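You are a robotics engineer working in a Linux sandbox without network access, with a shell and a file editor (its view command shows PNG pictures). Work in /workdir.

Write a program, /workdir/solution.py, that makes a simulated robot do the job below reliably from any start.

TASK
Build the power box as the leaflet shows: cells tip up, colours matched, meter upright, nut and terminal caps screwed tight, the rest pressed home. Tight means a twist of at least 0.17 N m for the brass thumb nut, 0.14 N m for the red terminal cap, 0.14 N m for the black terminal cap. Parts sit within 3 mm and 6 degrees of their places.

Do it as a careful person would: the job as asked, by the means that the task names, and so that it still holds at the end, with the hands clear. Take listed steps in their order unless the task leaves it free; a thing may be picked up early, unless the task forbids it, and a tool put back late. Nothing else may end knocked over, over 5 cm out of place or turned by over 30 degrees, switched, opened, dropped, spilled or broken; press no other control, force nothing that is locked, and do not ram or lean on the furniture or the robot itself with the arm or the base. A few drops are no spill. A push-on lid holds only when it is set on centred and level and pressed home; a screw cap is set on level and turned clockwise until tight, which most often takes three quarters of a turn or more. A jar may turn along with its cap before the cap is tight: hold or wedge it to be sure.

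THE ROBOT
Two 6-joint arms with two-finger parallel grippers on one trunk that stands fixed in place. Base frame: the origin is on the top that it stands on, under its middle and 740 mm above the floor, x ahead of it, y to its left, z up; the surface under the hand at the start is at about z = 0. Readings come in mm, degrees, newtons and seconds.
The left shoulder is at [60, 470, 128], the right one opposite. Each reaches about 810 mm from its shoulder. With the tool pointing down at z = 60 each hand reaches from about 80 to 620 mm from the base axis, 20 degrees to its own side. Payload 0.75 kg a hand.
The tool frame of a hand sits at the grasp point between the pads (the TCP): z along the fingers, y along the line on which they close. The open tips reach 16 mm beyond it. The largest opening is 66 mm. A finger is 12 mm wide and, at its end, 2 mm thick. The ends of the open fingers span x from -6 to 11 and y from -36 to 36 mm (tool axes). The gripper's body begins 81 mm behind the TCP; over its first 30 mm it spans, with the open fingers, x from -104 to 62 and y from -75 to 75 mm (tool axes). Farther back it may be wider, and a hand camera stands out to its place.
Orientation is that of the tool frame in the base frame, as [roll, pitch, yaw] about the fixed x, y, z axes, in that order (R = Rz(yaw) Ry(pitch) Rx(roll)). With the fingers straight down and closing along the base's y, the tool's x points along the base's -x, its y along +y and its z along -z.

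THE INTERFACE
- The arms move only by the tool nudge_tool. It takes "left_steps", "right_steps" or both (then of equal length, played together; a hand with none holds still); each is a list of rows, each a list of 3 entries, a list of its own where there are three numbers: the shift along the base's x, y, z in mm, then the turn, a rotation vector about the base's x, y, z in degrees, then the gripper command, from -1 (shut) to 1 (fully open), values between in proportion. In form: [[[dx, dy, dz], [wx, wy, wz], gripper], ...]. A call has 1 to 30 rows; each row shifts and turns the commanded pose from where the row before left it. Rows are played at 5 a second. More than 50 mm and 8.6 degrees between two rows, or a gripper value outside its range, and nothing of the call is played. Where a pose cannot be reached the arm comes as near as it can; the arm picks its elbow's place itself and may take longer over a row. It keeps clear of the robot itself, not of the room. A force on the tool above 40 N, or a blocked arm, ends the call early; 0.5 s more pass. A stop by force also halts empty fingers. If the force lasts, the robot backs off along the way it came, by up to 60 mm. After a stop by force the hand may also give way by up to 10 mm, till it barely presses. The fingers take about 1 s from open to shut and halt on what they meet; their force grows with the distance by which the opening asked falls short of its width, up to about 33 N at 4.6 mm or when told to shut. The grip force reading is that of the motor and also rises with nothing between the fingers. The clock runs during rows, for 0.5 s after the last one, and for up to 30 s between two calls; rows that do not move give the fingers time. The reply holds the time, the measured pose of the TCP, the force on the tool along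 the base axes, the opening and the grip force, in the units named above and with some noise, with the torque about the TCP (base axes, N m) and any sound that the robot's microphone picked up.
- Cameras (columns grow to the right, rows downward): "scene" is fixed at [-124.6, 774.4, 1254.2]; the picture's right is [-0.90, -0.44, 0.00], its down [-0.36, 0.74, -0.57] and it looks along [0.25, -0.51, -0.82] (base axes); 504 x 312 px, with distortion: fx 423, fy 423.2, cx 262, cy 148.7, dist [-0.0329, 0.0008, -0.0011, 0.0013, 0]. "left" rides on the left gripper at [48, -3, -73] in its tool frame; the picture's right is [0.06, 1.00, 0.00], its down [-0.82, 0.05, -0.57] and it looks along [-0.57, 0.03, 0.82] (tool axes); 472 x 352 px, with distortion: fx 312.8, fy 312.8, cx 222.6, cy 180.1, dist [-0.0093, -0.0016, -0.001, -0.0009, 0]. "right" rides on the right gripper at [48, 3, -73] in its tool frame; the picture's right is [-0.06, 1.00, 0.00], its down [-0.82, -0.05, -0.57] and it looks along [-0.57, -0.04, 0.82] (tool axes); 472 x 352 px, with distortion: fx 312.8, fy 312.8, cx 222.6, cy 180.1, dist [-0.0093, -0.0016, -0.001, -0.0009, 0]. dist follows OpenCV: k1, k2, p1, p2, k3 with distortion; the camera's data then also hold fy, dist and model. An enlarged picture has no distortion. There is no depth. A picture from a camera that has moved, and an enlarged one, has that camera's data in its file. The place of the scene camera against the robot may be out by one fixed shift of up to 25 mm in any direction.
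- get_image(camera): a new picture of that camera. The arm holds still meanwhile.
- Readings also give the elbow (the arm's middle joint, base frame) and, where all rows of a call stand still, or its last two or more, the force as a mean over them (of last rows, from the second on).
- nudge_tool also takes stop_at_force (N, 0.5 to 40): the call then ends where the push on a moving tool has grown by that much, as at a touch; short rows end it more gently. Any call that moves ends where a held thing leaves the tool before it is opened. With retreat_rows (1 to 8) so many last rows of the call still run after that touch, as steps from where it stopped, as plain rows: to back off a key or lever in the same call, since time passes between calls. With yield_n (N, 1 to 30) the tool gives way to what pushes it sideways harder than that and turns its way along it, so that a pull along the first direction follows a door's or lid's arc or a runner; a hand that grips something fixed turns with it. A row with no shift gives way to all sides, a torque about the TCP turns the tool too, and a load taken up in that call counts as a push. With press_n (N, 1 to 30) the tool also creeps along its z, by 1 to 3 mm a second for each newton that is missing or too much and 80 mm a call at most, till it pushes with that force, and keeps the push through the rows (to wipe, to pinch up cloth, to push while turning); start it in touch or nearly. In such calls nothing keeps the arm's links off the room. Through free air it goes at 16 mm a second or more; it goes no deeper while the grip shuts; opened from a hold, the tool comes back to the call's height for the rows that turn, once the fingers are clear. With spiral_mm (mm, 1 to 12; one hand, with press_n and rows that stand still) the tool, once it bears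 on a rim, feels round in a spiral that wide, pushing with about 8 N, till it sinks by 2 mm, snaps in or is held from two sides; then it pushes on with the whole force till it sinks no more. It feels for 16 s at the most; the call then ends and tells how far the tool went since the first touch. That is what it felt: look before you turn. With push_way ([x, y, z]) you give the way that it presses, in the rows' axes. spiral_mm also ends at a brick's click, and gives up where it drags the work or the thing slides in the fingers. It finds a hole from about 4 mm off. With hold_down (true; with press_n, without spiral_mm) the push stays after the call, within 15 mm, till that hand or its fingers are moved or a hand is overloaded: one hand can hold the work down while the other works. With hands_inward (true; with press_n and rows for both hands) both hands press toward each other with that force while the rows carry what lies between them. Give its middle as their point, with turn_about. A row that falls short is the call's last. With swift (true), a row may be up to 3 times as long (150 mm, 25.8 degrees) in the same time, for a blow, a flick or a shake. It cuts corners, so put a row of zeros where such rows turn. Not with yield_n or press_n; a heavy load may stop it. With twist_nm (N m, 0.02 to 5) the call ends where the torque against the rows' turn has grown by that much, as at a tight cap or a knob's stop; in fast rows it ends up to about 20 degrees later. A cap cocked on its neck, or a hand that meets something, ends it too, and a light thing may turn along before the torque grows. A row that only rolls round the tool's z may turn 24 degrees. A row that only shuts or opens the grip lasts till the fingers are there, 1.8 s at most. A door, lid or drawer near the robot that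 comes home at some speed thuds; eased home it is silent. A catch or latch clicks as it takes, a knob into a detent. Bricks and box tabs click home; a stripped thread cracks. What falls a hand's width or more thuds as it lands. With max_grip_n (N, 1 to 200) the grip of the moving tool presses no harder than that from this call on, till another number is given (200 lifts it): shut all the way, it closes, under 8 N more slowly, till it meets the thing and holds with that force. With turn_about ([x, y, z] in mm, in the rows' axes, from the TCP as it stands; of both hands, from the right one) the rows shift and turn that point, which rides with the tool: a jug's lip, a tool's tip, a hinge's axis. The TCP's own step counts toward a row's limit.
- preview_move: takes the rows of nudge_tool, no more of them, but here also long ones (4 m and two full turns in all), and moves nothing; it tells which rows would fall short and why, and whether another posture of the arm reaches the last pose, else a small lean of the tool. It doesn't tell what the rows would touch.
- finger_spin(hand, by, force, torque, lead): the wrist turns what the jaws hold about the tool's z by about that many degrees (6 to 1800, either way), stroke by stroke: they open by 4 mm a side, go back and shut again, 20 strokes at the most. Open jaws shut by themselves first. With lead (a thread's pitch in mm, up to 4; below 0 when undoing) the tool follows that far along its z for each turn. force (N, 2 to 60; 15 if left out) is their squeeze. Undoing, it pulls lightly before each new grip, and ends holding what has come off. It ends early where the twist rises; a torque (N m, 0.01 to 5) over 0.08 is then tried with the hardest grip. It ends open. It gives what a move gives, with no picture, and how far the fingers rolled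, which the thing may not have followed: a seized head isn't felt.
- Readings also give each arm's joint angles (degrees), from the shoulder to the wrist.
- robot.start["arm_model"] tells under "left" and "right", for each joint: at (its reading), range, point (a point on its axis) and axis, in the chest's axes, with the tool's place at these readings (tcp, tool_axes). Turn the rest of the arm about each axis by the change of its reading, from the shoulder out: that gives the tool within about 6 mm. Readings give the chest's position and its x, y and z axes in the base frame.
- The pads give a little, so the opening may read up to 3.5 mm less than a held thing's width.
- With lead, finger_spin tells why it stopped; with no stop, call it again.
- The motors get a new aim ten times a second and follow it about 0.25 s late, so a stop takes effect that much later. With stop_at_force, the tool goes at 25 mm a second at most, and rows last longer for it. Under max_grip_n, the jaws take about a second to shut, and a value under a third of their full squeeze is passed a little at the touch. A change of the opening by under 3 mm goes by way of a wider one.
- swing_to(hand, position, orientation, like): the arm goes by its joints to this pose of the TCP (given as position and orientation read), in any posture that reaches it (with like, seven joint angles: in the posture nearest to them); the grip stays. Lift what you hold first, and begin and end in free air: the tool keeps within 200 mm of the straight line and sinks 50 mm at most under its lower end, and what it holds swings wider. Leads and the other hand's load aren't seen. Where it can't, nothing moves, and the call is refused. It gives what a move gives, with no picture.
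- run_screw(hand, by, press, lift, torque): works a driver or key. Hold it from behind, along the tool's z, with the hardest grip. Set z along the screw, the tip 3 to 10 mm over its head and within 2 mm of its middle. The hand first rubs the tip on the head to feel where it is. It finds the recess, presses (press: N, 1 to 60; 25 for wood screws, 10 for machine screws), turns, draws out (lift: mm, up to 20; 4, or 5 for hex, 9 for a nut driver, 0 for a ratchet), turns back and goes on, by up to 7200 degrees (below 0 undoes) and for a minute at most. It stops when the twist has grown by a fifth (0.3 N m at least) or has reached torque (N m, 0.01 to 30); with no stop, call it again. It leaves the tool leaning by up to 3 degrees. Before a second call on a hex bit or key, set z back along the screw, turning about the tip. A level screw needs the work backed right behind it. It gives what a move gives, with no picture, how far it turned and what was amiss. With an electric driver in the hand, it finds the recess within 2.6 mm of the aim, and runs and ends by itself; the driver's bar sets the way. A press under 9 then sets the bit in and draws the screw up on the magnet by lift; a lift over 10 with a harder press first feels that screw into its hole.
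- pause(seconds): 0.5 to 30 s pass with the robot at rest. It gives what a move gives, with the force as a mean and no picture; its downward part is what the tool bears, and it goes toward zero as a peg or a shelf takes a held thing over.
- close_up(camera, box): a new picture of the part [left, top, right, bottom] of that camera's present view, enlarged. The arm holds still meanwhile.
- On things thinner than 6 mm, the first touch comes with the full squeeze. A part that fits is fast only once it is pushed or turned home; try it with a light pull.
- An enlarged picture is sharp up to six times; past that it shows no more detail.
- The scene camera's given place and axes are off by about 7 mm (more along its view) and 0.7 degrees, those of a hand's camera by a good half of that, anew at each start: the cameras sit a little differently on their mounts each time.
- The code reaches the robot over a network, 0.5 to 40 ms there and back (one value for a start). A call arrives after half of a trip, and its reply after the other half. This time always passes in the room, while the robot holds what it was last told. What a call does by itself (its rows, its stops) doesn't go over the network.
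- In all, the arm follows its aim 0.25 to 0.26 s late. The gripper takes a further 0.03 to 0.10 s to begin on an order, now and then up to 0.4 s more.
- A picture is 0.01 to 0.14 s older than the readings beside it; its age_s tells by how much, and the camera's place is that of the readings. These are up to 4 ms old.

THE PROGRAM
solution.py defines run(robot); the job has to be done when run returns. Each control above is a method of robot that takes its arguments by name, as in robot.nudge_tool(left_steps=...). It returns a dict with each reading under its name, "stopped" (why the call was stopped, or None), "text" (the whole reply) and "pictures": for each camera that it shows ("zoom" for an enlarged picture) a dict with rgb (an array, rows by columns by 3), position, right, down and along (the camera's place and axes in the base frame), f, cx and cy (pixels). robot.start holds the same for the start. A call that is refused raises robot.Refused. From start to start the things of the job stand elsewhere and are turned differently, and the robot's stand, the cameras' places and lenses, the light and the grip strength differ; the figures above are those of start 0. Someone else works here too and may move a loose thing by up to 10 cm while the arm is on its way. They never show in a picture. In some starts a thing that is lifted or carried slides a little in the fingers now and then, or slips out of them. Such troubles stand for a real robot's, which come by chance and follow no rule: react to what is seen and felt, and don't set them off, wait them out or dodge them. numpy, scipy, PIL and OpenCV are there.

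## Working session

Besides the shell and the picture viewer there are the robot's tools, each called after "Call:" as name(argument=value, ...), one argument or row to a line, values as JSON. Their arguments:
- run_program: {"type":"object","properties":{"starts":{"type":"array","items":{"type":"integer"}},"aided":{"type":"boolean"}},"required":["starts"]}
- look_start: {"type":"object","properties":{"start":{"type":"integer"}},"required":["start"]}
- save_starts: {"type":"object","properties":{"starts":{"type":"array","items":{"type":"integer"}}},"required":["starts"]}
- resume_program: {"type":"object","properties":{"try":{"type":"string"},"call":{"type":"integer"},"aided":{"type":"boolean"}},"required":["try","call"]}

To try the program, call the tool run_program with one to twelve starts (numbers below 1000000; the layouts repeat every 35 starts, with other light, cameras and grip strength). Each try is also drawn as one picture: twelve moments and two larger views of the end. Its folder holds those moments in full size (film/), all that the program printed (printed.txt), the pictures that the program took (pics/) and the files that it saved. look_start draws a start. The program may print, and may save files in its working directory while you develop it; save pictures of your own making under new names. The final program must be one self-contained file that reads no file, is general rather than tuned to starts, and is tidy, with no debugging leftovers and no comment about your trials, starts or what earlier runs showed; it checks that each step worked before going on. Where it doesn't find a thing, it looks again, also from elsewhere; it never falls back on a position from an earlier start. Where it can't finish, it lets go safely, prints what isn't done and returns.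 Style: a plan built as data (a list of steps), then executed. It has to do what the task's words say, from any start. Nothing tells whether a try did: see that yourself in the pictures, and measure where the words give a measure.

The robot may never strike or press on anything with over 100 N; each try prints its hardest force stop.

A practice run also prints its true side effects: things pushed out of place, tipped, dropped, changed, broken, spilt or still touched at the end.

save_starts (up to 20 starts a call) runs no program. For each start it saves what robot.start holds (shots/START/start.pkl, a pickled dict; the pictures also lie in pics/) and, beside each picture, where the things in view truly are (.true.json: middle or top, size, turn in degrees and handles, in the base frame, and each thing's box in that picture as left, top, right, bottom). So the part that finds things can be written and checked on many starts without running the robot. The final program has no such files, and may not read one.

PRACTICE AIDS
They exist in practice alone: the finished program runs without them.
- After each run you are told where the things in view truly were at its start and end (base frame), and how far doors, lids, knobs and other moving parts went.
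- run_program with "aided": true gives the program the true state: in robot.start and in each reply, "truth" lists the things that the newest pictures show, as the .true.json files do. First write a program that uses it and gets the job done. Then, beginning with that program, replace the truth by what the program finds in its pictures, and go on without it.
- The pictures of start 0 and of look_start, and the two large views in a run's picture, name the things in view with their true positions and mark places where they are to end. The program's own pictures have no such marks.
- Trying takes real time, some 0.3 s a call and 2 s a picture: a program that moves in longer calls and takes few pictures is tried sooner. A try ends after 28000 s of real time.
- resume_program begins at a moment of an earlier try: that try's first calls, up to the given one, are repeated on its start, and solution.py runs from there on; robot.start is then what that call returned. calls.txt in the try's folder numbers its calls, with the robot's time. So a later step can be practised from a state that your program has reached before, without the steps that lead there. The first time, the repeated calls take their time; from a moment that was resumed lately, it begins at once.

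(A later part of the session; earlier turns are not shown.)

```bash
cd /workdir && cat src/j_find.py src/k_scout.py
```

```text
# ---------------------------------------------------------------- finding things in pictures

def among(*colours):
    """A table that tells of each paint whether it is one of these."""
    return np.isin(np.arange(UNSEEN + 1), [PAINTS.index(colour) for colour in colours])


def paint_credits():
    """By paint expected (last row: just outside a thing) and paint seen: the credit won and the credit at stake."""
    won, stake = np.eye(UNSEEN + 2, UNSEEN + 1), np.ones((UNSEEN + 2, UNSEEN + 1))
    for expected, seen, credit in ((GREEN, OLIVE, 0.9), (BLACK, WHITE, 0.6), (WHITE, BLACK, 0.4), (WHITE, CARD, 0.5),
                                   (RED, ORANGE, 0.3), (ORANGE, RED, 0.3), (ORANGE, YELLOW, 0.3), (YELLOW, ORANGE, 0.4),
                                   (BLUE, BLACK, 0.6), (GREEN, BLACK, 0.4), (OLIVE, BLACK, 0.4), (CARD, WOOD, 0.3),
                                   (GREEN, CARD, 0.4)):
        won[PAINTS.index(expected), PAINTS.index(seen)] = credit
    stake[:PAINTS.index(BLACK), PAINTS.index(WHITE)] = 0.3  # glints and lettering
    stake[-1] = 0.6 * ~GROUND
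    won[UNSEEN], stake[UNSEEN] = 0.5 * among(*NEUTRAL), 0.5  # bare metal
    stake[:, UNSEEN] = 0
    return won, stake


GROUND = among(WOOD, CARD)
CREDIT, STAKE = paint_credits()
Patch = namedtuple("Patch", "colours pixel area cut")
Match = namedtuple("Match", "T score share")


def white_balance(views):
    """The gains that give the table top, which fills most of the views, its own colour."""
    rgb = np.concatenate([view.smooth[::5, ::5][view.hidden[::5, ::5] == 0] for view in views])
    light, hue = tone(rgb)[:, 0], tone(rgb)[:, 1:]
    wood = (hue > [0.12, 0.26]).all(1) & (light > 4)
    for width in (0.12, 0.07):
        wood = (norm(hue - np.median(hue[wood], 0)) < width) & (light > 4)
    return WOOD / np.median(rgb[wood & (light >= np.percentile(light[wood], 40))], 0)


def square(centre, half, stride=1.0):
    steps = np.arange(-half, half + 1) * stride
    return np.dstack(np.meshgrid(steps, steps)) + centre


def grown(mask, pixels):
    return cv2.dilate(mask.astype(np.uint8), cv2.getStructuringElement(cv2.MORPH_ELLIPSE, (2 * pixels + 1,) * 2)) > 0


class Chart:
    """A view sorted by paint, from which the things that are known get struck."""

    def __init__(self, view, known=()):
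        self.view, self.eye = view, view.camera[:3, 3]
        self.paints = np.where(view.hidden, UNSEEN, paint(view.smooth * view.arm.gains)).astype(np.uint8)
        self.fringe = grown(np.pad(view.hidden[1:-1, 1:-1], 1, constant_values=1), 3)
        for shape, T in known:
            self.strike(shape, T)

    def at(self, pixels):
        return cv2.remap(self.paints, pixels.astype(np.float32), None, cv2.INTER_NEAREST, borderValue=UNSEEN)

    def strike(self, shape, T):
        corners = self.view.project(apply(T, shape.corners))
        (left, top), (right, bottom) = np.clip([corners.min(0) - 9, corners.max(0) + 9], 0, self.view.size).astype(int)
        part = self.paints[top:bottom, left:right]
        if part.size:
            rays = self.view.rays(np.dstack(np.meshgrid(range(left, right, 2), range(top, bottom, 2))) + 0.5)
            depth = render([(shape, T)], self.eye, rays.reshape(-1, 3))[0].reshape(rays.shape[:2])
            covered = np.isfinite(depth) & ((self.eye[2] + depth * rays[..., 2] > 7) | (shape is not TRAY))
            covered = grown(cv2.resize(covered.astype(np.uint8), part.shape[::-1]), int(1.5 + 2 * self.view.scale(T[:3, 3])))
            part[covered & (among(*NEUTRAL)[part] | (shape is not TRAY))] = UNSEEN

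    def patches(self, colours):
        """Each patch of these colours: its middle pixel, its area in square mm, and whether the view cuts it."""
        mask = cv2.erode(among(*colours)[self.paints].astype(np.uint8), np.ones((2, 2)))
        bridge = int(1 + 3 * self.view.scale(self.view.on_level(self.view.size / 2, 20)))
        v, u = np.nonzero(mask)
        owner = cv2.connectedComponents(grown(mask, bridge).astype(np.uint8))[1][v, u] - 1
        counts = np.bincount(owner)
        middles = np.column_stack([np.bincount(owner, u), np.bincount(owner, v)]) / counts[:, None] - 0.5
        return [Patch(colours, pixel, count / self.view.scale(self.view.on_level(pixel, 20)) ** 2, cut > 0.03 * count)
                for pixel, count, cut in zip(middles, counts, np.bincount(owner, self.fringe[v, u]))]

    def match(self, shape, T, reach, patch=None):
        """Slides a body by up to reach mm to where its paints agree best, after laying its marks on a patch.
        Gives the pose, the agreement from 0 to 1, and the share of the body that is in view."""
        view, middle = self.view, apply(T, shape.middle)
        scale, centre = view.scale(middle), view.project(middle)
        stride = max(1.0, shape.radius * scale / 17)
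        half, slack = int(1.2 * shape.radius * scale / stride) + 5, int(reach * scale / stride) + 1
        if not np.all(np.abs(centre - view.size / 2) < view.size / 2 + half * stride / 2):
            return Match(T, 0.0, 0.0)
        grid = square(centre, half, stride)
        depth, colour, _ = render([(shape, T)], self.eye, view.rays(grid.reshape(-1, 2)))
        inside, expected = np.isfinite(depth).reshape(grid.shape[:2]), paint(colour).reshape(grid.shape[:2])
        expected[grown(inside, 5) & ~grown(inside, 1)] = UNSEEN + 1
        marked = among(*patch.colours)[np.minimum(expected, UNSEEN)] if patch else inside
        if not marked.any():
            return Match(T, 0.0, 0.0)
        centre = centre + patch.pixel - grid[marked].mean(0) if patch else centre
        counted = expected != UNSEEN
        seen = np.lib.stride_tricks.sliding_window_view(self.at(square(centre, half + slack, stride)), inside.shape)
        pairs = expected[counted].astype(np.intp) * (UNSEEN + 1) + seen[:, :, counted]
        scores = CREDIT.take(pairs).sum(-1) / (STAKE.take(pairs).sum(-1) + 0.1 * inside.sum())
        row, column = np.unravel_index(scores.argmax(), scores.shape)
        place = view.on_level(centre + (np.array([column, row]) - slack) * stride, middle[2])
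        return Match(shift(*(place - middle)) @ T, 1.1 * scores.max(), np.mean(seen[row, column][inside] != UNSEEN))


def guesses(chart, kind, patch, floors):
    """The poses of a part whose paints best explain a patch, each with what speaks against it beforehand."""
    matches = []
    for (rank, R), floor in itertools.product(enumerate(kind.rests), floors):
        place = chart.view.on_level(patch.pixel, apply(kind.resting(R, 0, 0, floor), kind.shape.middle)[2])
        doubt = 0.03 * rank + 0.02 * floors.index(floor)
        for yaw in range(0, kind.period if abs(R[2, 2]) > 0.5 else 360, 10 if kind.shape.radius > 45 else 15):
            match = chart.match(kind.shape, kind.resting(rz(yaw) @ R, *place[:2], floor), kind.shape.radius / 5, patch)
            matches.append(((rank, floor, yaw // 60), (match.score - 2 * doubt, doubt, kind, match.T)))
    best = dict(sorted(matches, key=lambda entry: entry[1][0]))
    return sorted(best.values(), key=lambda guess: -guess[0])[:6]


def examine(bench, chart, kind, T, others, reach=4.0):
    """Fits a part of this kind near a pose and scores how well its paints and edges agree."""
    view, shape = chart.view, kind.shape
    prior = spread((8 + reach, 8 + reach, 0.7), (3, 3, 12) if bench.uneven(T[:3, 3]) else (1, 1, 12))
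    found = fit([view], shape, T, prior, others, reaches=(10, 6, 3), start=slid(view, shape, T, reach, others)[0], pitch=5)
    if kind.dial and found.score > 0.2:
        T = dialled(view, kind, found.T)
        found = fit([view], shape, T, prior, others, reaches=(5, 3), pitch=5)
    paints = chart.match(shape, found.T, 0)
    DBG.setdefault("alt", []).append((kind.name, found.T, paints.score, found.score, paints.share))  #DBG
    return Match(found.T, 0.4 * paints.score + 0.6 * found.score, paints.share)


def dialled(view, kind, T):
    """The pose of a round part, turned till the marks on its face lie where the view shows them."""
    face = square(0, 14).reshape(-1, 2)
    face = np.column_stack([face, np.full(len(face), kind.shape.high[2])])[norm(face) < 14]
    marks = tone(kind.shape.colours[kind.shape.cast(1e4 * EZ, face - 1e4 * EZ)[1]])[:, 0]
    poses = [T @ pose(rz(turn)) for turn in np.arange(0, kind.period, 3) - kind.period / 2]
    pixels = view.project(np.array([apply(turned, face) for turned in poses]))
    light = np.ma.array(sample(view.tone(0.8)[..., 0], pixels), mask=~view.shows(pixels.reshape(-1, 2)))
    return poses[np.argmax(((light - light.mean(1)[:, None]) * (marks - marks.mean())).mean(1))]


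def identify(bench, chart, kinds, patch, others):
    """The part and pose that best explain a patch; None if there is none."""
    floors = bench.floors(chart.view.on_level(patch.pixel, 20))
    options = sorted(((score - 0.04 * rank, *rest) for kind in kinds
                      for rank, (score, *rest) in enumerate(guesses(chart, kind, patch, [*kind.perches, *floors]))),
                     key=lambda guess: -guess[0])
    things = []
    for score, doubt, kind, T in options[:10]:
        if score > max(0.3, options[0][0] - 0.33):
            found = examine(bench, chart, kind, T, others)
            things.append(Thing(kind, found.T, found.score * (0.45 + 0.55 * found.share) - doubt))
    return max(things, key=lambda thing: thing.score, default=None)


def leads(chart, kinds):
    """The patches that lie on the table and could be parts of these kinds, each with the kinds that suit it."""
    found = []
    for colours in sorted({colours for kind in kinds for colours in kind.marks}, key=lambda colours: colours == NEUTRAL):
        for patch in chart.patches(colours):
            place = chart.view.on_level(patch.pixel, 20)
            suited = [kind for kind in kinds if colours in kind.marks and 0.06 < patch.area / kind.shape.radius ** 2 < 3.5
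                      and (patch.area > 6000 if kind.shape.radius > 100 else not patch.cut)]
            around = chart.at(square(patch.pixel, 6, (20 + patch.area ** 0.5) * chart.view.scale(place) / 6))
            if suited and GROUND[around].sum() > 0.25 * np.sum(around != UNSEEN) and norm(TABLE - place).min() < 150:
                found.append((patch, suited))
    return found


def clash(a, b):
    """Whether two things claim the same place."""
    if (a.shape is TRAY) != (b.shape is TRAY):
        return False
    return any(np.all(np.abs(apply(inv(p.T), q.middle) - p.shape.middle) < p.shape.high - p.shape.middle + 4)
               for p, q in ((a, b), (b, a)))


def spot_base(chart):
    """The base, told by its row of red, blue and yellow sockets; None where it does not show."""
    reds, blues, yellows = ([chart.view.on_level(patch.pixel, 34) for patch in chart.patches([colour]) if 60 < patch.area < 1800]
                            for colour in (RED, BLUE, YELLOW))
    matches = [chart.match(BASE, pose(rz(heading(yellow - red) + turn), blue) @ shift(-27, 27, -34), 10)
               for red, blue, yellow in itertools.product(reds, blues, yellows)
               if 28 < norm(yellow - red) < 58 and norm((red + yellow) / 2 - blue) < 10 for turn in range(-20, 21, 5)]
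    best = max((m for m in matches if m.score > 0.6 and m.share > 0.4), key=lambda m: m.score, default=None)
    return best and best.T


# ---------------------------------------------------------------- looking around

TABLE = np.array([(x, y, 15.0) for x in range(20, 631, 30) for y in range(-740, 561, 30)
                  if 130 < min(math.hypot(x - s[0], y - s[1]) for s in SHOULDER.values()) < 690 and math.hypot(x, y) > 70])
MAP_STEP = 8
MAP = np.moveaxis(np.mgrid[-80:780:MAP_STEP, -900:760:MAP_STEP, :1][..., 0], 0, -1).astype(float)
SMALL = [kind for kind in KINDS.values() if kind.shape.radius < 100]
SURE, LIKELY, PLAUSIBLE = 0.63, 0.5, 0.42


class Scout:
    """Keeps the bench's list of things up to date. Stock tells how many there are of each kind."""

    def __init__(self, bench, stock):
        self.bench, self.arms, self.stock = bench, bench.arms, stock
        self.outlooks = {arm: self.list_outlooks(arm) for arm in self.arms}
        self.seen, self.wood, self.card, self.explained = np.zeros((4, *MAP.shape[:2]), bool)
        self.refuted, self.searches = [], Counter()

    @staticmethod
    def list_outlooks(arm):
        """Joint positions to look from, the camera's place at each, and which cells of the table it sees well."""
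        points = itertools.product((120, 240, 360, 480), arm.side * np.arange(0, 661, 110), [0])
        q, cameras = map(np.concatenate, zip(*(arm.gazes(np.array(p), (400, 480), (-15, 5, 20)) for p in points)))
        lens, sees = copy.copy(arm.lens), []
        lens.hidden = grown(lens.hidden, 22)
        for lens.camera in cameras:
            rays = TABLE - lens.camera[:3, 3]
            sees.append(lens.shows(lens.project(TABLE), 25) & (unit(rays)[:, 2] < -0.74) & (TABLE[:, 1] * arm.side > -200))
        return q, cameras[:, :3, 3], np.array(sees)

    def tour(self, cells, stations):
        """Takes the cameras around till the cells have been in view, keeping off the stations that were used before.
        Yields a picture from each place."""
        wanted, least = cells.astype(float), 0.015 * cells.sum()
        while True:
            choices = []
            for arm in (arm for arm in self.arms if not arm.held):
                q, eyes, sees = self.outlooks[arm]
                gain = sees @ wanted * np.all([norm(eyes - eye) > 50 for eye in stations], 0)
                worth = gain / (300 + 250 * arm.parked + np.abs(q - arm.q).max(1))
                choices.append((worth.max(), gain[worth.argmax()], arm, worth.argmax()))
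            _, gain, arm, best = max(choices, key=lambda choice: choice[0])
            if gain <= least:
                return
            q, eye, sees = (column[best] for column in self.outlooks[arm])
            stations.append(eye)
            if self.visit(arm, q):
                wanted[sees] = 0
                yield arm.look()

    def visit(self, arm, q, opening=WIDEST):
        arm.grip = opening
        try:
            self.bench.travel(arm, q, rest=1)
        except Failed:
            return False
        return True

    def calibrate(self):
        """Finds the base and calibrates both arms on it."""
        stations, base = [], None
        for view in itertools.chain(*(self.tour(norm(TABLE - [330, 0, 0]) < reach, stations) for reach in (220, 400, 900))):
            view.arm.gains = white_balance([view])
            base = spot_base(Chart(view))
            if base is not None:
                break
        else:
            raise Failed("the base was not found")
        close, views = [], []
        for arm in sorted(self.arms, key=lambda arm: arm.parked):
            options = arm.gazes(base[:3, 3] + 20 * EZ, (330, 420, 520), (10, 25, 40, 55))[0]
            options, chosen, whole = options[np.abs(options[:, 5]) < 120], [arm.q], []
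            for _ in range(5):
                chosen.append(options[np.argmax(np.min([norm((options - q) * [2, 2, 1, 1, 1, 0.6]) for q in chosen], 0))])
            for q, opening in zip(sorted(chosen[1:], key=lambda q: -q[5] * arm.q[5]), (WIDEST, 30, WIDEST, WIDEST, WIDEST)):
                if not self.visit(arm, q, opening):
                    continue
                if opening < WIDEST:
                    whole.append(arm.look())
                    arm.open(WIDEST)
                whole.append(arm.look())
                arm.gains = white_balance(whole)
                spotted = spot_base(Chart(whole[-1]))
                base = base if spotted is None else spotted
                close.append((arm.look(base[:3, 3] + 30 * EZ, 240), base))
            calibrate_mount(arm, whole)
            views += whole
        base = calibrate_joints(self.arms, [s for s in (sight_base(view, T, True) for view, T in close) if s], base)
        base = calibrate_joints(self.arms, [s for s in (sight_base(view, base, False) for view, _ in close) if s], base)
        LOG("calib", DBG["calib"], PS(base))  #DBG
        self.bench.things = [Thing(KINDS["base"], base)]
        for view in views:
            self.map_ground(view.arm.adopt(view))

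    def map_ground(self, view):
        paints = Chart(view).at(view.project(MAP))
        self.seen |= paints != UNSEEN
        self.wood |= among(WOOD)[paints]
        self.card |= among(CARD)[paints]

    def map_clutter(self):
        """Takes the table's ends for walls, and what else hides the table for heaps as steep as a propped leaflet."""
        bench = self.bench
        known = np.vstack([ROBOT_BODY] + [apply(T, shape.cloud) for shape, T in bench.bodies()])
        self.explained |= cKDTree(known[:, :2]).query(MAP[..., :2], distance_upper_bound=16)[0] < 16
        regions = ndimage.label(ndimage.binary_opening(self.wood))[0]
        table = regions == np.bincount(regions[regions > 0]).argmax()
        bench.low[1], bench.high[0] = min(MAP[table, 1].min(), -570), max(MAP[table, 0].max(), 650)
        for arm in self.arms:
            arm.wall = max(arm.wall, (arm.side * (MAP[table, 1] - SHOULDER[arm.hand][1])).max())
        beyond = ~ndimage.binary_fill_holes(table | self.explained)
        covered = ~table & ~self.explained & (beyond | ~self.card)
        covered = covered[tuple(ndimage.distance_transform_edt(~self.seen, return_indices=True)[1])]
        covered = ndimage.binary_opening(covered, np.ones((2, 2)))
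        height = 2.5 * (MAP[..., 0] - np.maximum.accumulate(np.where(covered, 0, MAP[..., 0])))
        bench.clutter = (MAP + height[..., None] * EZ)[covered & (height < 290) & ((height < 90) | (MAP[..., 0] > 450)) & (MAP[..., 0] > 0) & (bench.indoors(MAP) > 0)]
        bench.doubtful = MAP[~table]

    def ranked(self, name):
        """The things of a kind that are most likely the real ones."""
        return sorted(self.bench.named(name), key=lambda thing: -thing.score)[:self.stock.get(name, 4)]

    def certain(self):
        return [(thing.shape, thing.T) for thing in self.bench.standing()
                if thing.score >= (SURE if thing.kind in SMALL else PLAUSIBLE) and thing in self.ranked(thing.kind.name)]

    def enter(self, thing):
        """Lists a thing that was seen, unless a better sighting claims its place."""
        if thing:
            thing.score -= 0.08 * sum(other.kind is thing.kind and clash(other, thing) for other in self.refuted)
            rivals = [other for other in self.bench.standing() if clash(other, thing)]
            weight = {other: other.score + (other.kind not in SMALL) for other in [thing, *rivals]}
            if thing.score >= PLAUSIBLE and max(weight, key=weight.get) is thing:
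                self.bench.things = [other for other in self.bench.things if other not in rivals] + [thing]

    def scan(self, view):
        """Lists what a view shows. Small parts are told apart in enlarged pictures."""
        bench, tried = self.bench, []
        self.map_ground(view)
        for kind in (KINDS["hood"], KINDS["tray"]):
            if not any(thing.score > 0.9 for thing in bench.named(kind.name)):
                known = [body for body in self.certain() if body[0] is not kind.shape]
                chart = Chart(view, known)
                for patch, kinds in leads(chart, [kind]):
                    self.enter(identify(bench, chart, kinds, patch, known))

        def fresh(chart):
            for patch, kinds in leads(chart, SMALL):
                place = chart.view.on_level(patch.pixel, 20)
                if chart.at(patch.pixel[None, None])[0, 0] != UNSEEN and not any(
                        colours == patch.colours and norm(place - other) < 12 for colours, other in tried):
                    yield patch, kinds, place

        for _, _, centre in fresh(Chart(view, self.certain())):
            chart = Chart(view.arm.look(centre, 140), self.certain())
            for patch, kinds, place in fresh(chart):
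                tried.append((patch.colours, place))
                thing = identify(bench, chart, kinds, patch, self.certain())
                self.enter(thing)
                if thing and thing.score >= SURE:
                    chart.strike(thing.shape, thing.T)

    def survey(self, names, near=None):
        """Looks around, first near a place if one is given, till all parts of these kinds have been seen."""
        def complete(level):
            return all(sum(thing.score >= level for thing in self.bench.named(name)) >= self.stock[name] for name in names)

        stations, everywhere = [], np.ones(len(TABLE), bool)
        rounds = [] if near is None else [norm(TABLE[:, :2] - near[:2]) < reach for reach in (120, 120, 220)]
        for cells in rounds + [everywhere] * 3:
            for view in self.tour(cells, stations):
                self.scan(view)
                if near is not None and complete(SURE):
                    break
            if complete(LIKELY):
                break
        self.bench.things = [thing for thing in self.bench.things if thing in self.ranked(thing.kind.name) or thing.score >= SURE]
        self.map_clutter()
        LOG("survey", len(stations), ["%s %.2f %d,%d%s" % (t.kind.name, t.score, *t.middle[:2], " lying" * int(t.T[2, 2] < .9)) for t in self.bench.things if t.score < 1])  #DBG

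    def search(self, name):
        """Looks the whole table over anew for a kind of part of which none is left in the list."""
        self.searches[name] += 1
        if self.searches[name] > 2:
            raise Failed(f"no {name} was found")
        self.bench.things = [thing for thing in self.bench.things
                             if thing.carrier or thing.kind not in SMALL or thing.score >= SURE * self.searches[name]]
        self.survey(self.stock)

    def recover(self, thing):
        """Finds a thing again that is not where it was."""
        if thing.shape is BASE or (thing.shape is HOOD and thing.carrier):
            return self.follow_base(thing)
        self.bench.things = [other for other in self.bench.things if other is not thing]
        self.survey([thing.kind.name], thing.middle)

    def follow_base(self, carrier):
        """Finds the base with all that is built onto it, by the edges of the base or of its hood."""
        bench, stations = self.bench, []
        parts = [prism._replace(x=prism.x + x, y=prism.y + y, z0=prism.z0 + z, z1=prism.z1 + z, holes=())
                 for thing in bench.things if thing.carrier is carrier
                 for (x, y, z), prism in itertools.product([thing.own[:3, 3]], thing.shape.prisms[:2])]
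        whole = Shape(*carrier.shape.prisms, *parts)
        for reach in (100, 100, 150, 150, 250):
            for view in self.tour(norm(TABLE[:, :2] - carrier.T[:2, 3]) < reach, stations):
                chart = Chart(view)
                T = max((chart.match(whole, carrier.T @ pose(rz(turn)), 130) for turn in range(-48, 49, 6)),
                        key=lambda match: match.score).T
                close, others = view.arm.look(apply(T, whole.middle), 260), [(Shape(*parts), T)] if parts else []
                T = max((slid(close, carrier.shape, T @ pose(rz(turn)), 15, others) for turn in range(-6, 7, 2)),
                        key=lambda found: found[1])[0]
                found = fit([close], carrier.shape, T, spread((10, 10, 3), (0.3, 0.3, 3)), others, reaches=(8, 5, 3))
                LOG("follow", close.number, found.score, PS(found.T), "was", PS(carrier.T))  #DBG
                if found.score > 0.4:
                    carrier.T = found.T
                    return
        raise Lost(carrier, "was not found again")
```

```bash
cd /workdir && cat src/h_bench.py src/i_route.py src/c_parts.py src/x_debug.py src/x_truth.py /tmp/tail.py
```

```text
# ---------------------------------------------------------------- what stands on the table, and moving among it

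ROBOT_BODY = np.concatenate([
    Shape(disc(0, 0, 104, 0, 30), disc(0, 0, 80, 30, 70), disc(-10, 0, 60, 70, 250), disc(-40, 0, 70, 250, 500)).cloud[::3],
    *[Shape(disc(x, y, 200, 0, 20), disc(x, y, 130, 20, 150)).cloud[::2] for x, y, _ in SHOULDER.values()]])


class Bench:
    def __init__(self, arms):
        self.arms, self.things = arms, []
        self.clutter, self.doubtful = np.zeros((0, 3)), np.zeros((0, 3))
        self.low, self.high = np.array([-120.0, -570.0]), np.array([700.0, 700.0])

    def named(self, name):
        return [thing for thing in self.things if thing.kind.name == name]

    def standing(self, *without):
        return [t for t in self.things if t not in without and all(t is not arm.held for arm in self.arms)]

    def bodies(self, *without):
        return [(thing.shape, thing.T) for thing in self.standing(*without)]

    def cloud(self, *without):
        clouds = [apply(T, shape.cloud) for shape, T in self.bodies(*without)]
        return np.concatenate([ROBOT_BODY, self.clutter, *clouds]).astype(np.float32)

    def elbow_room(self, thing):
        return norm(self.cloud(thing) - thing.middle - 15 * EZ).min()

    def floors(self, place):
        """The heights at which a part may rest at a place, the likeliest first: the table, the tray, its holders."""
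        for tray in self.named("tray"):
            edge, holder = TRAY.distance(apply(inv(tray.T), [[*place[:2], tray.T[2, 3] + z] for z in (2.5, 16)]))
            if edge < 0:
                return [5] if holder > 4 else [5, 20]
        return [0]

    def uneven(self, place):
        return any(TRAY.distance(apply(inv(tray.T), [[*place[:2], 2.5]]))[0] < 40 for tray in self.named("tray"))

    def indoors(self, points):
        """How far points keep from the walls."""
        return np.minimum(points[..., :2] - self.low, self.high - points[..., :2]).min(-1)

    def room(self, cloud, tool, opening, load=None):
        """The least distance, up to 30 mm, between the gripper with its load (shape, hold) and the cloud."""
        lowest = lowest_point(tool, load)
        near = cloud[(cloud[:, 2] > lowest - 30) & (np.abs(cloud[:, 0] - tool[0, 3]) < 240)
                     & (np.abs(cloud[:, 1] - tool[1, 3]) < 240)]
        local = apply(inv(tool), near)
        room = gripper_distance(local, opening).min(initial=30.0)
        if load:
            local = apply(inv(load[1]), local)
            room = load[0].distance(local[norm(local - load[0].middle) < load[0].radius + 30]).min(initial=room)
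        return room

    def arm_room(self, cloud, arm, q):
        elbow, wrist, _ = links(arm.hand, q)
        tool, high = arm.tool_at(q), cloud[cloud[:, 2] > wrist[2] - 75]
        along = np.clip((high - wrist) @ unit(elbow - wrist), 0, FOREARM)
        forearm = norm(high - wrist - np.outer(along, unit(elbow - wrist))).min(initial=99.0) - 45
        walls, floor = self.indoors(apply(tool, BODY_CORNERS)).min(), lowest_point(tool, arm.load) + 5
        return min(self.room(cloud, tool, max(arm.opening, arm.grip), arm.load), forearm, walls, floor, trunk_room(tool))

    def travel(self, arm, goal, rest=0, first=()):
        """Takes the arm to a joint position, over whatever stands in the way."""
        for other in self.arms:
            if other is not arm and not other.parked and goal is not arm.home:
                self.travel(other, other.home)
        cloud, start = self.cloud(), first[-1] if len(first) else arm.q
        ends = [(arm.tool_at(q), self.arm_room(cloud, arm, q)) for q in (arm.q, goal)]
        choices = []
        for level in (0, 70, 100, 130, 160, 190, 230, 290):
            stations = [*first, *raised(arm, start, level), *raised(arm, goal, level)[::-1], goal]
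            aims = np.vstack([arm.q, arm.timetable(stations), goal])
            slack = np.inf
            for q in np.vstack([(aims[:-2] + aims[1:-1] + aims[2:]) / 3, (aims[:-2] + aims[1:-1]) / 2]):
                tool = arm.tool_at(q)
                need = min(18, *(room - 4 + 0.3 * norm(tool[:2, 3] - T[:2, 3]) for T, room in ends))
                slack = min(slack, self.arm_room(cloud, arm, q) - need)
                if slack < -14:
                    break
            choices.append((slack, stations))
            if slack >= 0:
                break
        slack, stations = max(choices, key=lambda choice: choice[0])
        LOG("  travel", arm.hand, goal, "level", level, "slack", slack)  #DBG
        if slack < -14:
            raise Failed(f"no free way for the {arm.hand} arm")
        arm.parked = False
        arm.follow(stations, rest=rest)
        arm.parked = goal is arm.home

    def hover(self, arm, tool, least):
        """The nearest pose, at least so far from a tool pose, that is well clear of everything:
        over it with a load, and else behind it."""
        cloud, way = self.cloud(), EZ if arm.held else -tool[:3, 2]
        poses = [shift(*(way * distance)) @ tool for distance in np.arange(least, least + 130, 10)]
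        poses = poses[:1] + [T for T in poses[1:] if arm.leeway(arm.joints_for(T)) > -4]
        return max(poses, key=lambda T: min(self.room(cloud, T, max(arm.opening * bool(arm.held), arm.grip), arm.load), 10))


def lowest_point(tool, load=None):
    points = [TIP_CORNERS, BODY_CORNERS] + ([apply(load[1], load[0].corners)] if load else [])
    return (np.concatenate(points) @ tool[2, :3]).min() + tool[2, 3]


def raised(arm, q, level):
    """Joint positions that lift the tool from q till its lowest point is at a level, leaning it if need be."""
    tool, stations = arm.tool_at(q), []
    height = level - lowest_point(tool, arm.load)
    outward = arm.outward(tool[:3, 3])
    leans = np.array([about(rot(outward * lean), tool[:3, 3]) @ tool for lean in sorted(range(-30, 60, 3), key=abs)])
    for up in np.linspace(0, height, int(height / 45) + 2)[1:] if height > 3 else ():
        options = arm.joints_for(shift(z=up) @ leans)
        stations += list(options[(arm.leeway(options) > -4) & (np.abs(options - q).max(1) < 90)][:1])
    return stations


# ---------------------------------------------------------------- choosing hands, grasps and places to change grip

Leg = namedtuple("Leg", "cost arm pick width target release last", defaults=[None] * 6)

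LEG_COST = 25.0


class Stop:
    """A pose of a part, with the cost of each grasp of it for each arm. Care tells how much accuracy counts there."""

    def __init__(self, bench, thing, T, care, opening, toll=0.0):
        self.bench, self.thing, self.T, self.opening = bench, thing, T, opening
        self.grasps, self.checked = thing.kind.grasps, set()
        up = self.grasps.poses[..., :3, :].swapaxes(-1, -2) @ T[2, :3]
        height = up[..., 3] + T[2, 3] - min(apply(T, thing.shape.corners)[:, 2].min(), 0)
        tips, body = (height + (up[..., :3] @ corners.T).min(-1) for corners in (TIP_CORNERS, BODY_CORNERS))
        tips -= np.abs(up[..., 1]) * (self.grasps.widths[:, None] + opening) / 2
        some = (np.abs(up[..., 1]) < 0.55) & (up[..., 2] < -0.42) & (tips > 0.3) & (body > 8)
        tools = T @ self.grasps.poses[some]
        lean, slant = (np.degrees(np.arccos(np.clip(-tools[:, 2, :3] @ way, -1, 1))) for way in (EZ, SIGHT))
        walls = bench.indoors(tools[:, None, :3, 3] + BODY_CORNERS @ tools[:, :3, :3].swapaxes(1, 2)).min(1)
        trunk = trunk_room(tools)
        toll = (toll + care * (lean ** 2 / 300 + np.maximum(slant - 50, 0) ** 2 / 150) + 30 * tools[:, 2, 1] ** 2
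                + np.maximum(25 - trunk, 0) ** 2 / 15)
        self.costs = np.full((2, *some.shape), np.inf, np.float32)
        for costs, arm in zip(self.costs, bench.arms):
            q = arm.joints_for(tools)
            left = np.minimum(arm.leeway(q), arm.leeway(arm.joints_for(shift(z=45) @ tools)) + 2)
            stretch = 1 / np.sin(np.radians(np.clip(q[:, 2] - ELBOW_BEND, 1, 90))) - 1
            cost = (toll + 7 * care * stretch + np.maximum(10 - left, 0) ** 2 / 25 + np.maximum(35 - q[:, 4], 0) / 5
                    + np.abs(q[:, 5]) / 60)
            costs[some] = np.where((left > 0) & (walls > 10) & (trunk > -4), cost, np.inf)
        self.best = self.costs.min(-1)

    def check(self, family, cloud):
        """Adds the cost of tight room to a family of grasps; tells whether that was still to do."""
        if family in self.checked:
            return False
        self.checked.add(family)
        opening = min(self.grasps.widths[family] + self.opening, WIDEST)
        for spin in np.flatnonzero(np.isfinite(self.costs[:, family]).any(0)):
            room = self.bench.room(cloud, self.T @ self.grasps.poses[family, spin], opening)
            self.costs[:, family, spin] += 30 / (1 + room) if room > 0 else 30 - 25 * room if room > -3 else np.inf
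        self.best[:, family] = self.costs[:, family].min(-1)
        return True

    def grasp(self, hand, family):
        return self.grasps.poses[family, self.costs[hand, family].argmin()]


def free_places(bench, thing):
    """Some well spread places on the table with room around them."""
    grid = np.stack(np.meshgrid(np.arange(100, 480, 15.0), np.arange(-400, 401, 15.0)), -1).reshape(-1, 2)
    room = cKDTree(np.vstack([bench.cloud(thing), bench.doubtful])[:, :2]).query(grid)[0] - norm(thing.shape.high[:2])
    wishes = [thing.middle[:2], (190, 0), *[(x, y * side) for side in (1, -1)
                                            for x, y in ((150, 90), (300, 130), (170, 220), (360, 330))]]
    best = {np.argmax(np.minimum(room, 65) - norm(grid - wish) / 4 - 1000 * (room < 15)) for wish in wishes}
    return [(grid[i], room[i]) for i in best if room[i] >= 15]


def places_aside(bench, thing, crowded):
    """A few poses to which a thing could be moved to make room around a crowded one, the best first."""
    block = Shape(box(0, 0, *2 * thing.shape.high[:2], 0, thing.shape.high[2]))

    def room(T, points):
        return block.distance(apply(inv(T), points * [1, 1, 0] + thing.middle * EZ))

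    others = np.vstack([bench.cloud(thing), bench.doubtful[room(thing.T, bench.doubtful) > 35]])
    others, freed = others[room(thing.T, others) < 240], apply(crowded.T, crowded.shape.cloud)
    choices = []
    for way, turn in itertools.product(square(0, 8, 18).reshape(-1, 2), (0, -15, 15)):
        T = shift(*way) @ about(rz(turn), thing.middle) @ thing.T
        T[2, 3] -= apply(T, thing.shape.corners)[:, 2].min()
        free, gained = min(room(T, others).min(), 25), min(room(T, freed).min(), 70)
        if free > 8 and gained > room(thing.T, freed).min() + 12:
            choices.append((gained + free - norm(way) / 10 - abs(turn) / 10, T))
    return [T for _, T in sorted(choices, key=lambda choice: -choice[0])[:40:5]]


def next_leg(bench, thing, goal, shunned=(), without=()):
    """The first carry of the cheapest way to a goal pose. Shunned are the arms and tool poses of picks that failed."""
    kind, cloud = thing.kind, bench.cloud(thing, *without)

    def search(stops, most):
        stops = [start, end, *stops]
        while True:
            table = np.array([stop.best for stop in stops]).reshape(len(stops), -1)
            carry = LEG_COST + np.tile(kind.grasps.costs, 2) + np.repeat([3.0 * arm.parked for arm in bench.arms],
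                                                                        len(kind.grasps.costs))
            cost, routes = np.where(np.arange(len(stops)) == 0, 0.0, np.inf), [[] for _ in stops]
            for _ in range(most):
                lifted = cost[:, None] + table
                laid = lifted.min(0) + carry + table
                sources, ways = lifted.argmin(0), laid.argmin(1)
                routes = [routes[sources[way]] + [(sources[way], way, to)] if laid[to, way] < cost[to] else routes[to]
                          for to, way in enumerate(ways)]
                cost = np.minimum(cost, laid.min(1))
            route = [(stops[a], *divmod(way, len(kind.grasps.costs)), stops[b]) for a, way, b in routes[1]]
            if not any([stop.check(family, cloud) for a, _, family, b in route for stop in (a, b)]):
                return cost[1], route

    start, end = Stop(bench, thing, thing.T, 1, 10), Stop(bench, thing, goal, 3, 3)
    for arm, tool in shunned:
        alike = np.einsum("...ij,ij", (thing.T @ kind.grasps.poses)[..., :3, :3], tool[:3, :3]) > 2.8
        start.costs[bench.arms.index(arm)] += 12 * alike
        start.best = start.costs.min(-1)
    cost, route = search([], 1)
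    if cost > 2 * LEG_COST + 25:
        stops = []
        for (place, room), R in itertools.product(free_places(bench, thing), kind.stands):
            toll = 60 / room + 20 * (kind.round and R is not UPRIGHT)
            for yaw in range(0, kind.period if R is UPRIGHT else 360, 30):
                stops.append(Stop(bench, thing, kind.resting(rz(yaw) @ R, *place), 1, 12, toll))
        cost, route = search(stops, 4)
    LOG("route", kind.name, "%.0f" % cost, [(HANDS[h], PS(a.T @ a.grasp(h, f)), PS(b.T @ b.grasp(h, f))) for a, h, f, b in route])  #DBG
    DBG["route"] = cost, route  #DBG
    if not route:
        return Leg(np.inf)
    _, hand, family, target = route[0]
    return Leg(cost, bench.arms[hand], start.grasp(hand, family), kind.grasps.widths[family], target.T,
               target.grasp(hand, family), target is end)


# ---------------------------------------------------------------- the kit (origin of each part: middle of its underside)

WOOD, CARD, WHITE, GREY, BLACK = (165, 132, 92), (175, 165, 130), (220, 215, 200), (150, 147, 140), (38, 37, 35)
RED, BLUE, YELLOW, GREEN, OLIVE = (175, 42, 36), (45, 88, 175), (200, 165, 32), (40, 130, 75), (74, 85, 50)
ORANGE, COPPER, BRASS, SMOKE = (210, 108, 42), (130, 68, 32), (130, 98, 20), (105, 98, 78)

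CELL_PLACES = [(x, y) for x in (-51, -77, -25) for y in (27, -27)]
FUSE_PLACES = {"red": (6, RED), "blue": (27, BLUE), "yellow": (48, YELLOW)}

BASE = Shape(
    box(0, 0, 210, 122, 0, 12, BLACK, 1.5), box(0, 0, 192, 102, 12, 20, GREY, 1.5),
    *[disc(x, y, 25.3, 20, 37.5, BLACK, 0, [disc(x, y, 19.2)]) for x, y in CELL_PLACES],
    *[disc(x, 0, 6, 20, top, None, 1) for x, top in ((-81, 97), (-51, 106), (-21, 97))],
    *[box(x, -27, 12, 33, 20, 32, colour, 0, [box(x, -27, 4, 25)]) for x, colour in FUSE_PLACES.values()],
    *[box(x, 26, 25, 25, 20, 32, BLACK, 0, [box(x, 26, 17, 17)]) for x in (11, 44)],
    box(80, 0, 13, 59, 20, 32, BLACK, 0, [box(80, 0, 5, 51)]))
HOOD = Shape(
    box(0, 0, 200, 110, 0, 100, SMOKE, 0, [box(0, 0, 194, 104)]),
    box(0, 0, 200, 110, 100, 104, OLIVE, 0, [disc(74, y, 29.3) for y in (-28, 28)]),
    disc(36, 0, 6, 104, 116, None, 0.8), disc(-70, -30, 22, 104, 107, RED, 0.3), disc(-70, 30, 22, 104, 107, BLACK, 0.3),
    *[disc(-70, y, 6, 107, 119, BRASS, 1) for y in (-30, 30)],
    box(0, 0, 12, 80, 123, 136, BLACK, 2), *[box(0, y, 10, 10, 104, 123, BLACK, 1) for y in (-35, 35)])
TRAY = Shape(
    box(0, 0, 194, 184, 0, 5, CARD),
    *[disc(x, y, 25.3, 5, 22.5, GREY, 0, [disc(x, y, 20)]) for x in (-23, -73) for y in (-20, 25, 70)],
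    *[box(56, y, 33, 12.5, 5, 17, GREY, 0, [box(56, y, 25, 4)]) for y in (-4.5, 32.5, 69.5)],
    box(48.5, -64, 59, 13.5, 5, 17, GREY, 0, [box(48.5, -64, 51, 5)]))
CELL = Shape(disc(0, 0, 18, 0, 54, GREEN), disc(0, 0, 18, 54, 63, WHITE), disc(0, 0, 18, 63, 64, GREEN, 0.8),
             disc(0, 0, 8.6, 64, 65, None))
PLATE = Shape(box(0, 0, 80, 60, 0, 8, ORANGE, 0.3, [disc(x, 0, 7.4) for x in (-30, 0, 30)]),
              *[box(0, y, 68.5, 8.2, 8, 8.1, COPPER) for y in (-22, 22)])
NUT = Shape(disc(0, 0, 25, 5, 15, BRASS, 0.5, [disc(0, 0, 7)]), disc(0, 0, 14, 0, 5, BRASS, 0, [disc(0, 0, 7)]))
WIDER_NUT = Shape(disc(0, 0, 29.6, 5, 16, BRASS, 0, [disc(0, 0, 8.8)]), disc(0, 0, 16, 0, 5, BRASS))
RELAY = Shape(box(0, 0, 25, 25, 10, 36, BLACK, 1.6), box(0, 0, 16, 16, 0, 10, None, 0.5),
              box(0, 0, 16.8, 16.8, 36, 36.1, WHITE, 0, [box(0, 0, 14.2, 14.2)]))
CHARGER = Shape(box(0, 0, 16, 66, 12, 13.5, GREY), box(0, 0, 10, 64, 13.5, 55, GREY), box(0, 0, 4, 50, 0, 12, GREEN, 0.3),
                *[box(0, 6.27 * i, 16, 1.9, 13.5, 55, GREY) for i in range(-5, 6)])
KNOB = Shape(disc(0, 0, 22, 0, 15.3, ORANGE, 0.3), disc(0, 0, 17.5, 15.3, 18, ORANGE))
METER = Shape(disc(0, 0, 36, 13.5, 26, WHITE, 1.2), disc(0, 0, 28, 0, 13.5, None, 0.5),
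              disc(0, 0, 31.8, 26, 26.1, BLACK, 0, [box(0, 8.5, 40, 30)]))
OUTLET = Shape(disc(0, 0, 36, 13.5, 26, BLUE, 1.2), disc(0, 0, 28, 0, 13.5, None, 0.5),
               *[box(0, y, 14.6, 5.9, 26, 26.1, WHITE) for y in (-4.7, 4.7)],
               *[box(0, y, 12.6, 3.8, 26.1, 26.2, BLACK) for y in (-4.7, 4.7)])


def fuse_shape(colour):
    return Shape(box(0, 0, 9, 29, 12, 33, colour, 1), box(0, 0, 3, 24, 0, 12, None))


def cap_shape(colour):
    return Shape(disc(0, 0, 24, 0, 17, colour, 0.3), disc(0, 0, 19, 17, 20, colour))


import time,pickle,re
np.set_printoptions(suppress=True,precision=2,linewidth=200)
DBG=dict(calls=0,t=0,views=0,quiet=False)
def LOG(*a):
    if DBG['quiet']: return
    with open('log.txt','a') as f: print('%4d %6.1f'%(DBG['calls'],DBG['t']),*[round(float(x),2) if isinstance(x,float) else x for x in a],file=f)
def TRACE(arm,control,arguments):
    DBG['calls']+=1;DBG['t']=arm.reply['t']
    extra=[l for l in arm.reply['text'].split('\n') if l.strip() and 'joints allow' not in l and not re.match(r'(t|left_[a-z_ ]+|right_[a-z_ ]+|chest \w+):',l)]
    with open('trace.pkl','ab') as f: pickle.dump(dict(call=DBG['calls'],hand=arm.hand,control=control,args=arguments,aim=arm.aim.copy(),q=arm.q.copy(),held=arm.held and arm.held.kind.name,tag=DBG.get('tag'),reply={k:v for k,v in arm.reply.items() if k not in('pictures','truth')}),f)
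    a={k:(len(v) if k.endswith('steps') else v) for k,v in arguments.items()}
    LOG('      >',control[:6],a,arm.tool[:3,3],'F',arm.force,'M',arm.reply[arm.hand+'_torque'],'w',arm.opening,arm.reply[arm.hand+'_grasp_force'],'STOP '+arm.reply['stopped'] if arm.reply['stopped'] else '',' / '.join(extra)[:400])
def KEEP(arm,view):
    DBG['calls']+=1;view.number=DBG['views'];DBG['views']+=1
    with open('views.pkl','ab') as f:
        pickle.dump(dict(png=cv2.imencode('.png',view.rgb)[1],f=view.f,cx=view.centre[0]+PIXEL_ORIGIN,cy=view.centre[1]+PIXEL_ORIGIN,right=view.read[:3,0],down=view.read[:3,1],along=view.read[:3,2],position=view.read[:3,3],q=view.q,opening=view.opening,hand=arm.hand,errors=arm.errors.copy(),given=arm.given_mount,call=DBG['calls'],tag=DBG.get('tag')),f)
def PS(T):
    return '[%.1f %.1f %.1f | %.1f %.1f %.1f]'%(*T[:3,3],*Rotation.from_matrix(T[:3,:3]).as_euler('xyz',degrees=True))
import warnings;warnings.filterwarnings('ignore','Gimbal')
def FIT(view,kind,T):
    if DBG['quiet']: return
    with open('fits.pkl','ab') as f: pickle.dump((view.number,kind.name,T),f)
NAMES={'power box base':'base','power box hood':'hood','battery cell':'cell','contact plate':'plate','brass thumb nut':'nut','finned charger':'charger','switch knob':'knob','charging outlet':'outlet','volt meter':'meter','red terminal cap':'red cap','black terminal cap':'black cap'}
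def thing_from_truth(t):
    k=KINDS.get(NAMES.get(t['name'],t['name']))
    if k is None: return None
    R=rz(t['yaw'])@ry(t['tilt']);return Thing(k,pose(R,np.array(t['centre'])-R@k.shape.middle-[0,0,.5*(k.shape.high[2]%2>.5)]))
def dev_leaflet():
    return np.array([(495+z*.4,y,z) for y in range(-230,260,14) for z in range(0,260,14)],float)
class Spy:
    """keeps the newest truth"""
    def __init__(s,robot): s.robot=robot;s.start=robot.start;s.Refused=robot.Refused;DBG['truth']=robot.start.get('truth',[]);DBG['all']={}
    def __getattr__(s,n):
        def f(**k):
            r=getattr(s.robot,n)(**k)
            if r.get('truth'):
                DBG['truth']=r['truth']
                for t in r['truth']: DBG['all'][t['name'],tuple(t['centre'])]=t
            return r
        return f
def TRUTH(arm,thing,carrier,place):
    arm and arm.look();T=[(thing_from_truth(t),t) for t in DBG['truth']]
    c=[x for x in T if x[0] and x[0].kind is carrier.kind];m=[x for x in T if x[0] and x[0].kind is thing.kind]
    if c and m:
        d=[(apply(inv(c[0][0].T),x[0].middle)-place-thing.shape.middle,x[1]) for x in m];d=min(d,key=lambda x:norm(x[0]))
        LOG('  TRUTH',thing.kind.name,d[0],'yaw',d[1]['yaw'],'tilt',d[1]['tilt'],d[1]['foot_top_z'],'carrier',c[0][1]['centre'],c[0][1]['yaw'])
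def WITNESS(site,arm,tag):
    o=[a for a in site.bench.arms if a is not arm][0];thing=arm.held or site.thing
    if DBG.get('witness'):
        DBG['tag']='w'+tag;v=o.look(apply(site.frame,thing.shape.middle*.5),280 if thing.shape is HOOD else 170);DBG['tag']=None
        FIT(v,site.carrier.kind,site.carrier.T);FIT(v,thing.kind,arm.tool@arm.hold if arm.held else thing.T);LOG('  witness',tag,v.number)
    TRUTH(None,thing,site.carrier,site.step.place)
def dev_run(robot,run=None,call=None,upto=99,skip=0,hook=None):
    if run: B,first=dev_resume(robot,run,call)
    else: B=Builder(Spy(robot));B.prepare();first=skip
    if hook: hook(B)
    for i,step in list(enumerate(PLAN))[first:upto]:
        CHECKPOINT(B,i);LOG('=====',i,step.part)
        try: B.carry_out(step)
        except Failed as e:
            LOG('GAVE UP',e);print('gave up',step.part,e)
            try: B.recover(e)
            except Failed: pass
            if any(a.held for a in B.arms) or step.part in('hood','plate'): return B
    CHECKPOINT(B,99)
    if 'hood' in B.sites: B.sites['hood'].revisit()
    for a in B.arms:
        if not a.parked: B.bench.travel(a,a.home)
    return B
def CHECKPOINT(B,i):
    T=B.bench.things;ix=lambda t:None if t is None else T.index(t);arrays=lambda o:{k:v for k,v in vars(o).items() if isinstance(v,np.ndarray)}
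    d=dict(step=i,calls=DBG['calls'],things=[{**{k:v for k,v in vars(t).items() if k not in('shape',)},'kind':t.kind.name,'carrier':ix(t.carrier)} for t in T],
        arms=[{**{k:v for k,v in vars(a).items() if k not in('robot','lens','reply','heard')},'held':ix(a.held)} for a in B.arms],bench=arrays(B.bench),scout=arrays(B.scout))
    with open('states.pkl','ab') as f: pickle.dump(d,f)
def each(path):
    try:
        f=open(path,'rb')
        while True: yield pickle.load(f)
    except (EOFError,FileNotFoundError): return
def dev_resume(robot,run,call):
    robot=Spy(robot);st=dict(robot.start)
    if 'left_position' not in st: st=robot.pause(seconds=.5);DBG['calls']+=1
    st['pictures']={h:robot.get_image(camera=h)['pictures'][h] for h in HANDS};robot.start=st;DBG['calls']+=2+call
    B=Builder(robot)
    d=[d for d in each(f'/workdir/runs/{run}/states.pkl') if d['calls']<=call][-1]
    T=B.bench.things=[Thing(KINDS[t['kind']],t['own']) for t in d['things']];get=lambda i:None if i is None else T[i]
    for t,s in zip(T,d['things']): vars(t).update(s,kind=t.kind,carrier=get(s['carrier']))
    for a,s in zip(B.arms,d['arms']): vars(a).update(s,held=get(s['held']));a.note(st)
    vars(B.bench).update(d['bench']);vars(B.scout).update(d['scout'])
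    return B,d['step']
def TELL(arm,*names):
    arm.look();LOG('  TELL',[(t['name'][-6:],t['centre'],t['yaw'],t['tilt'],t['foot_top_z']) for t in DBG['truth'] if any(n in t['name'] for n in names)])
def tips(B):
    arm=B.arms[0];place=max(free_places(B.bench,B.bench.named('cell')[0]),key=lambda p:min(p[1],150)-abs(p[0][1]-200)*.3)[0];p=np.array([*place,0.])
    for lean in (0,-30,30):
        arm.grip=0;T=pose(rz(heading(p-SHOULDER['left']))@DOWN@ry(lean),p)@shift(z=-TIP)
        if B.bench.room(B.bench.cloud(),T,0)<8 or arm.leeway(arm.joints_for(T))<2: continue
        B.bench.travel(arm,arm.joints_for(shift(z=35)@T),1);arm.follow(arm.line(shift(z=14)@T),pace=.3);arm.sink(arm.tool[2,3]-T[2,3]+3);arm.push(3,TIP*EZ)
        LOG('TIPS',lean,arm.tool[2,0],apply(arm.tool,TIP*EZ),arm.bearing());B.handler.withdraw(arm,40)
def run(robot):
    import os;s=int(os.getcwd().split('start')[-1])
    if s in (13,4,8,10): DBG['witness']=True;dev_run(robot,skip=14,hook=tips)
    elif s in (1,14,20,32): dev_run(robot,skip=8,upto=15)
    else: dev_run(robot,upto=8)
```

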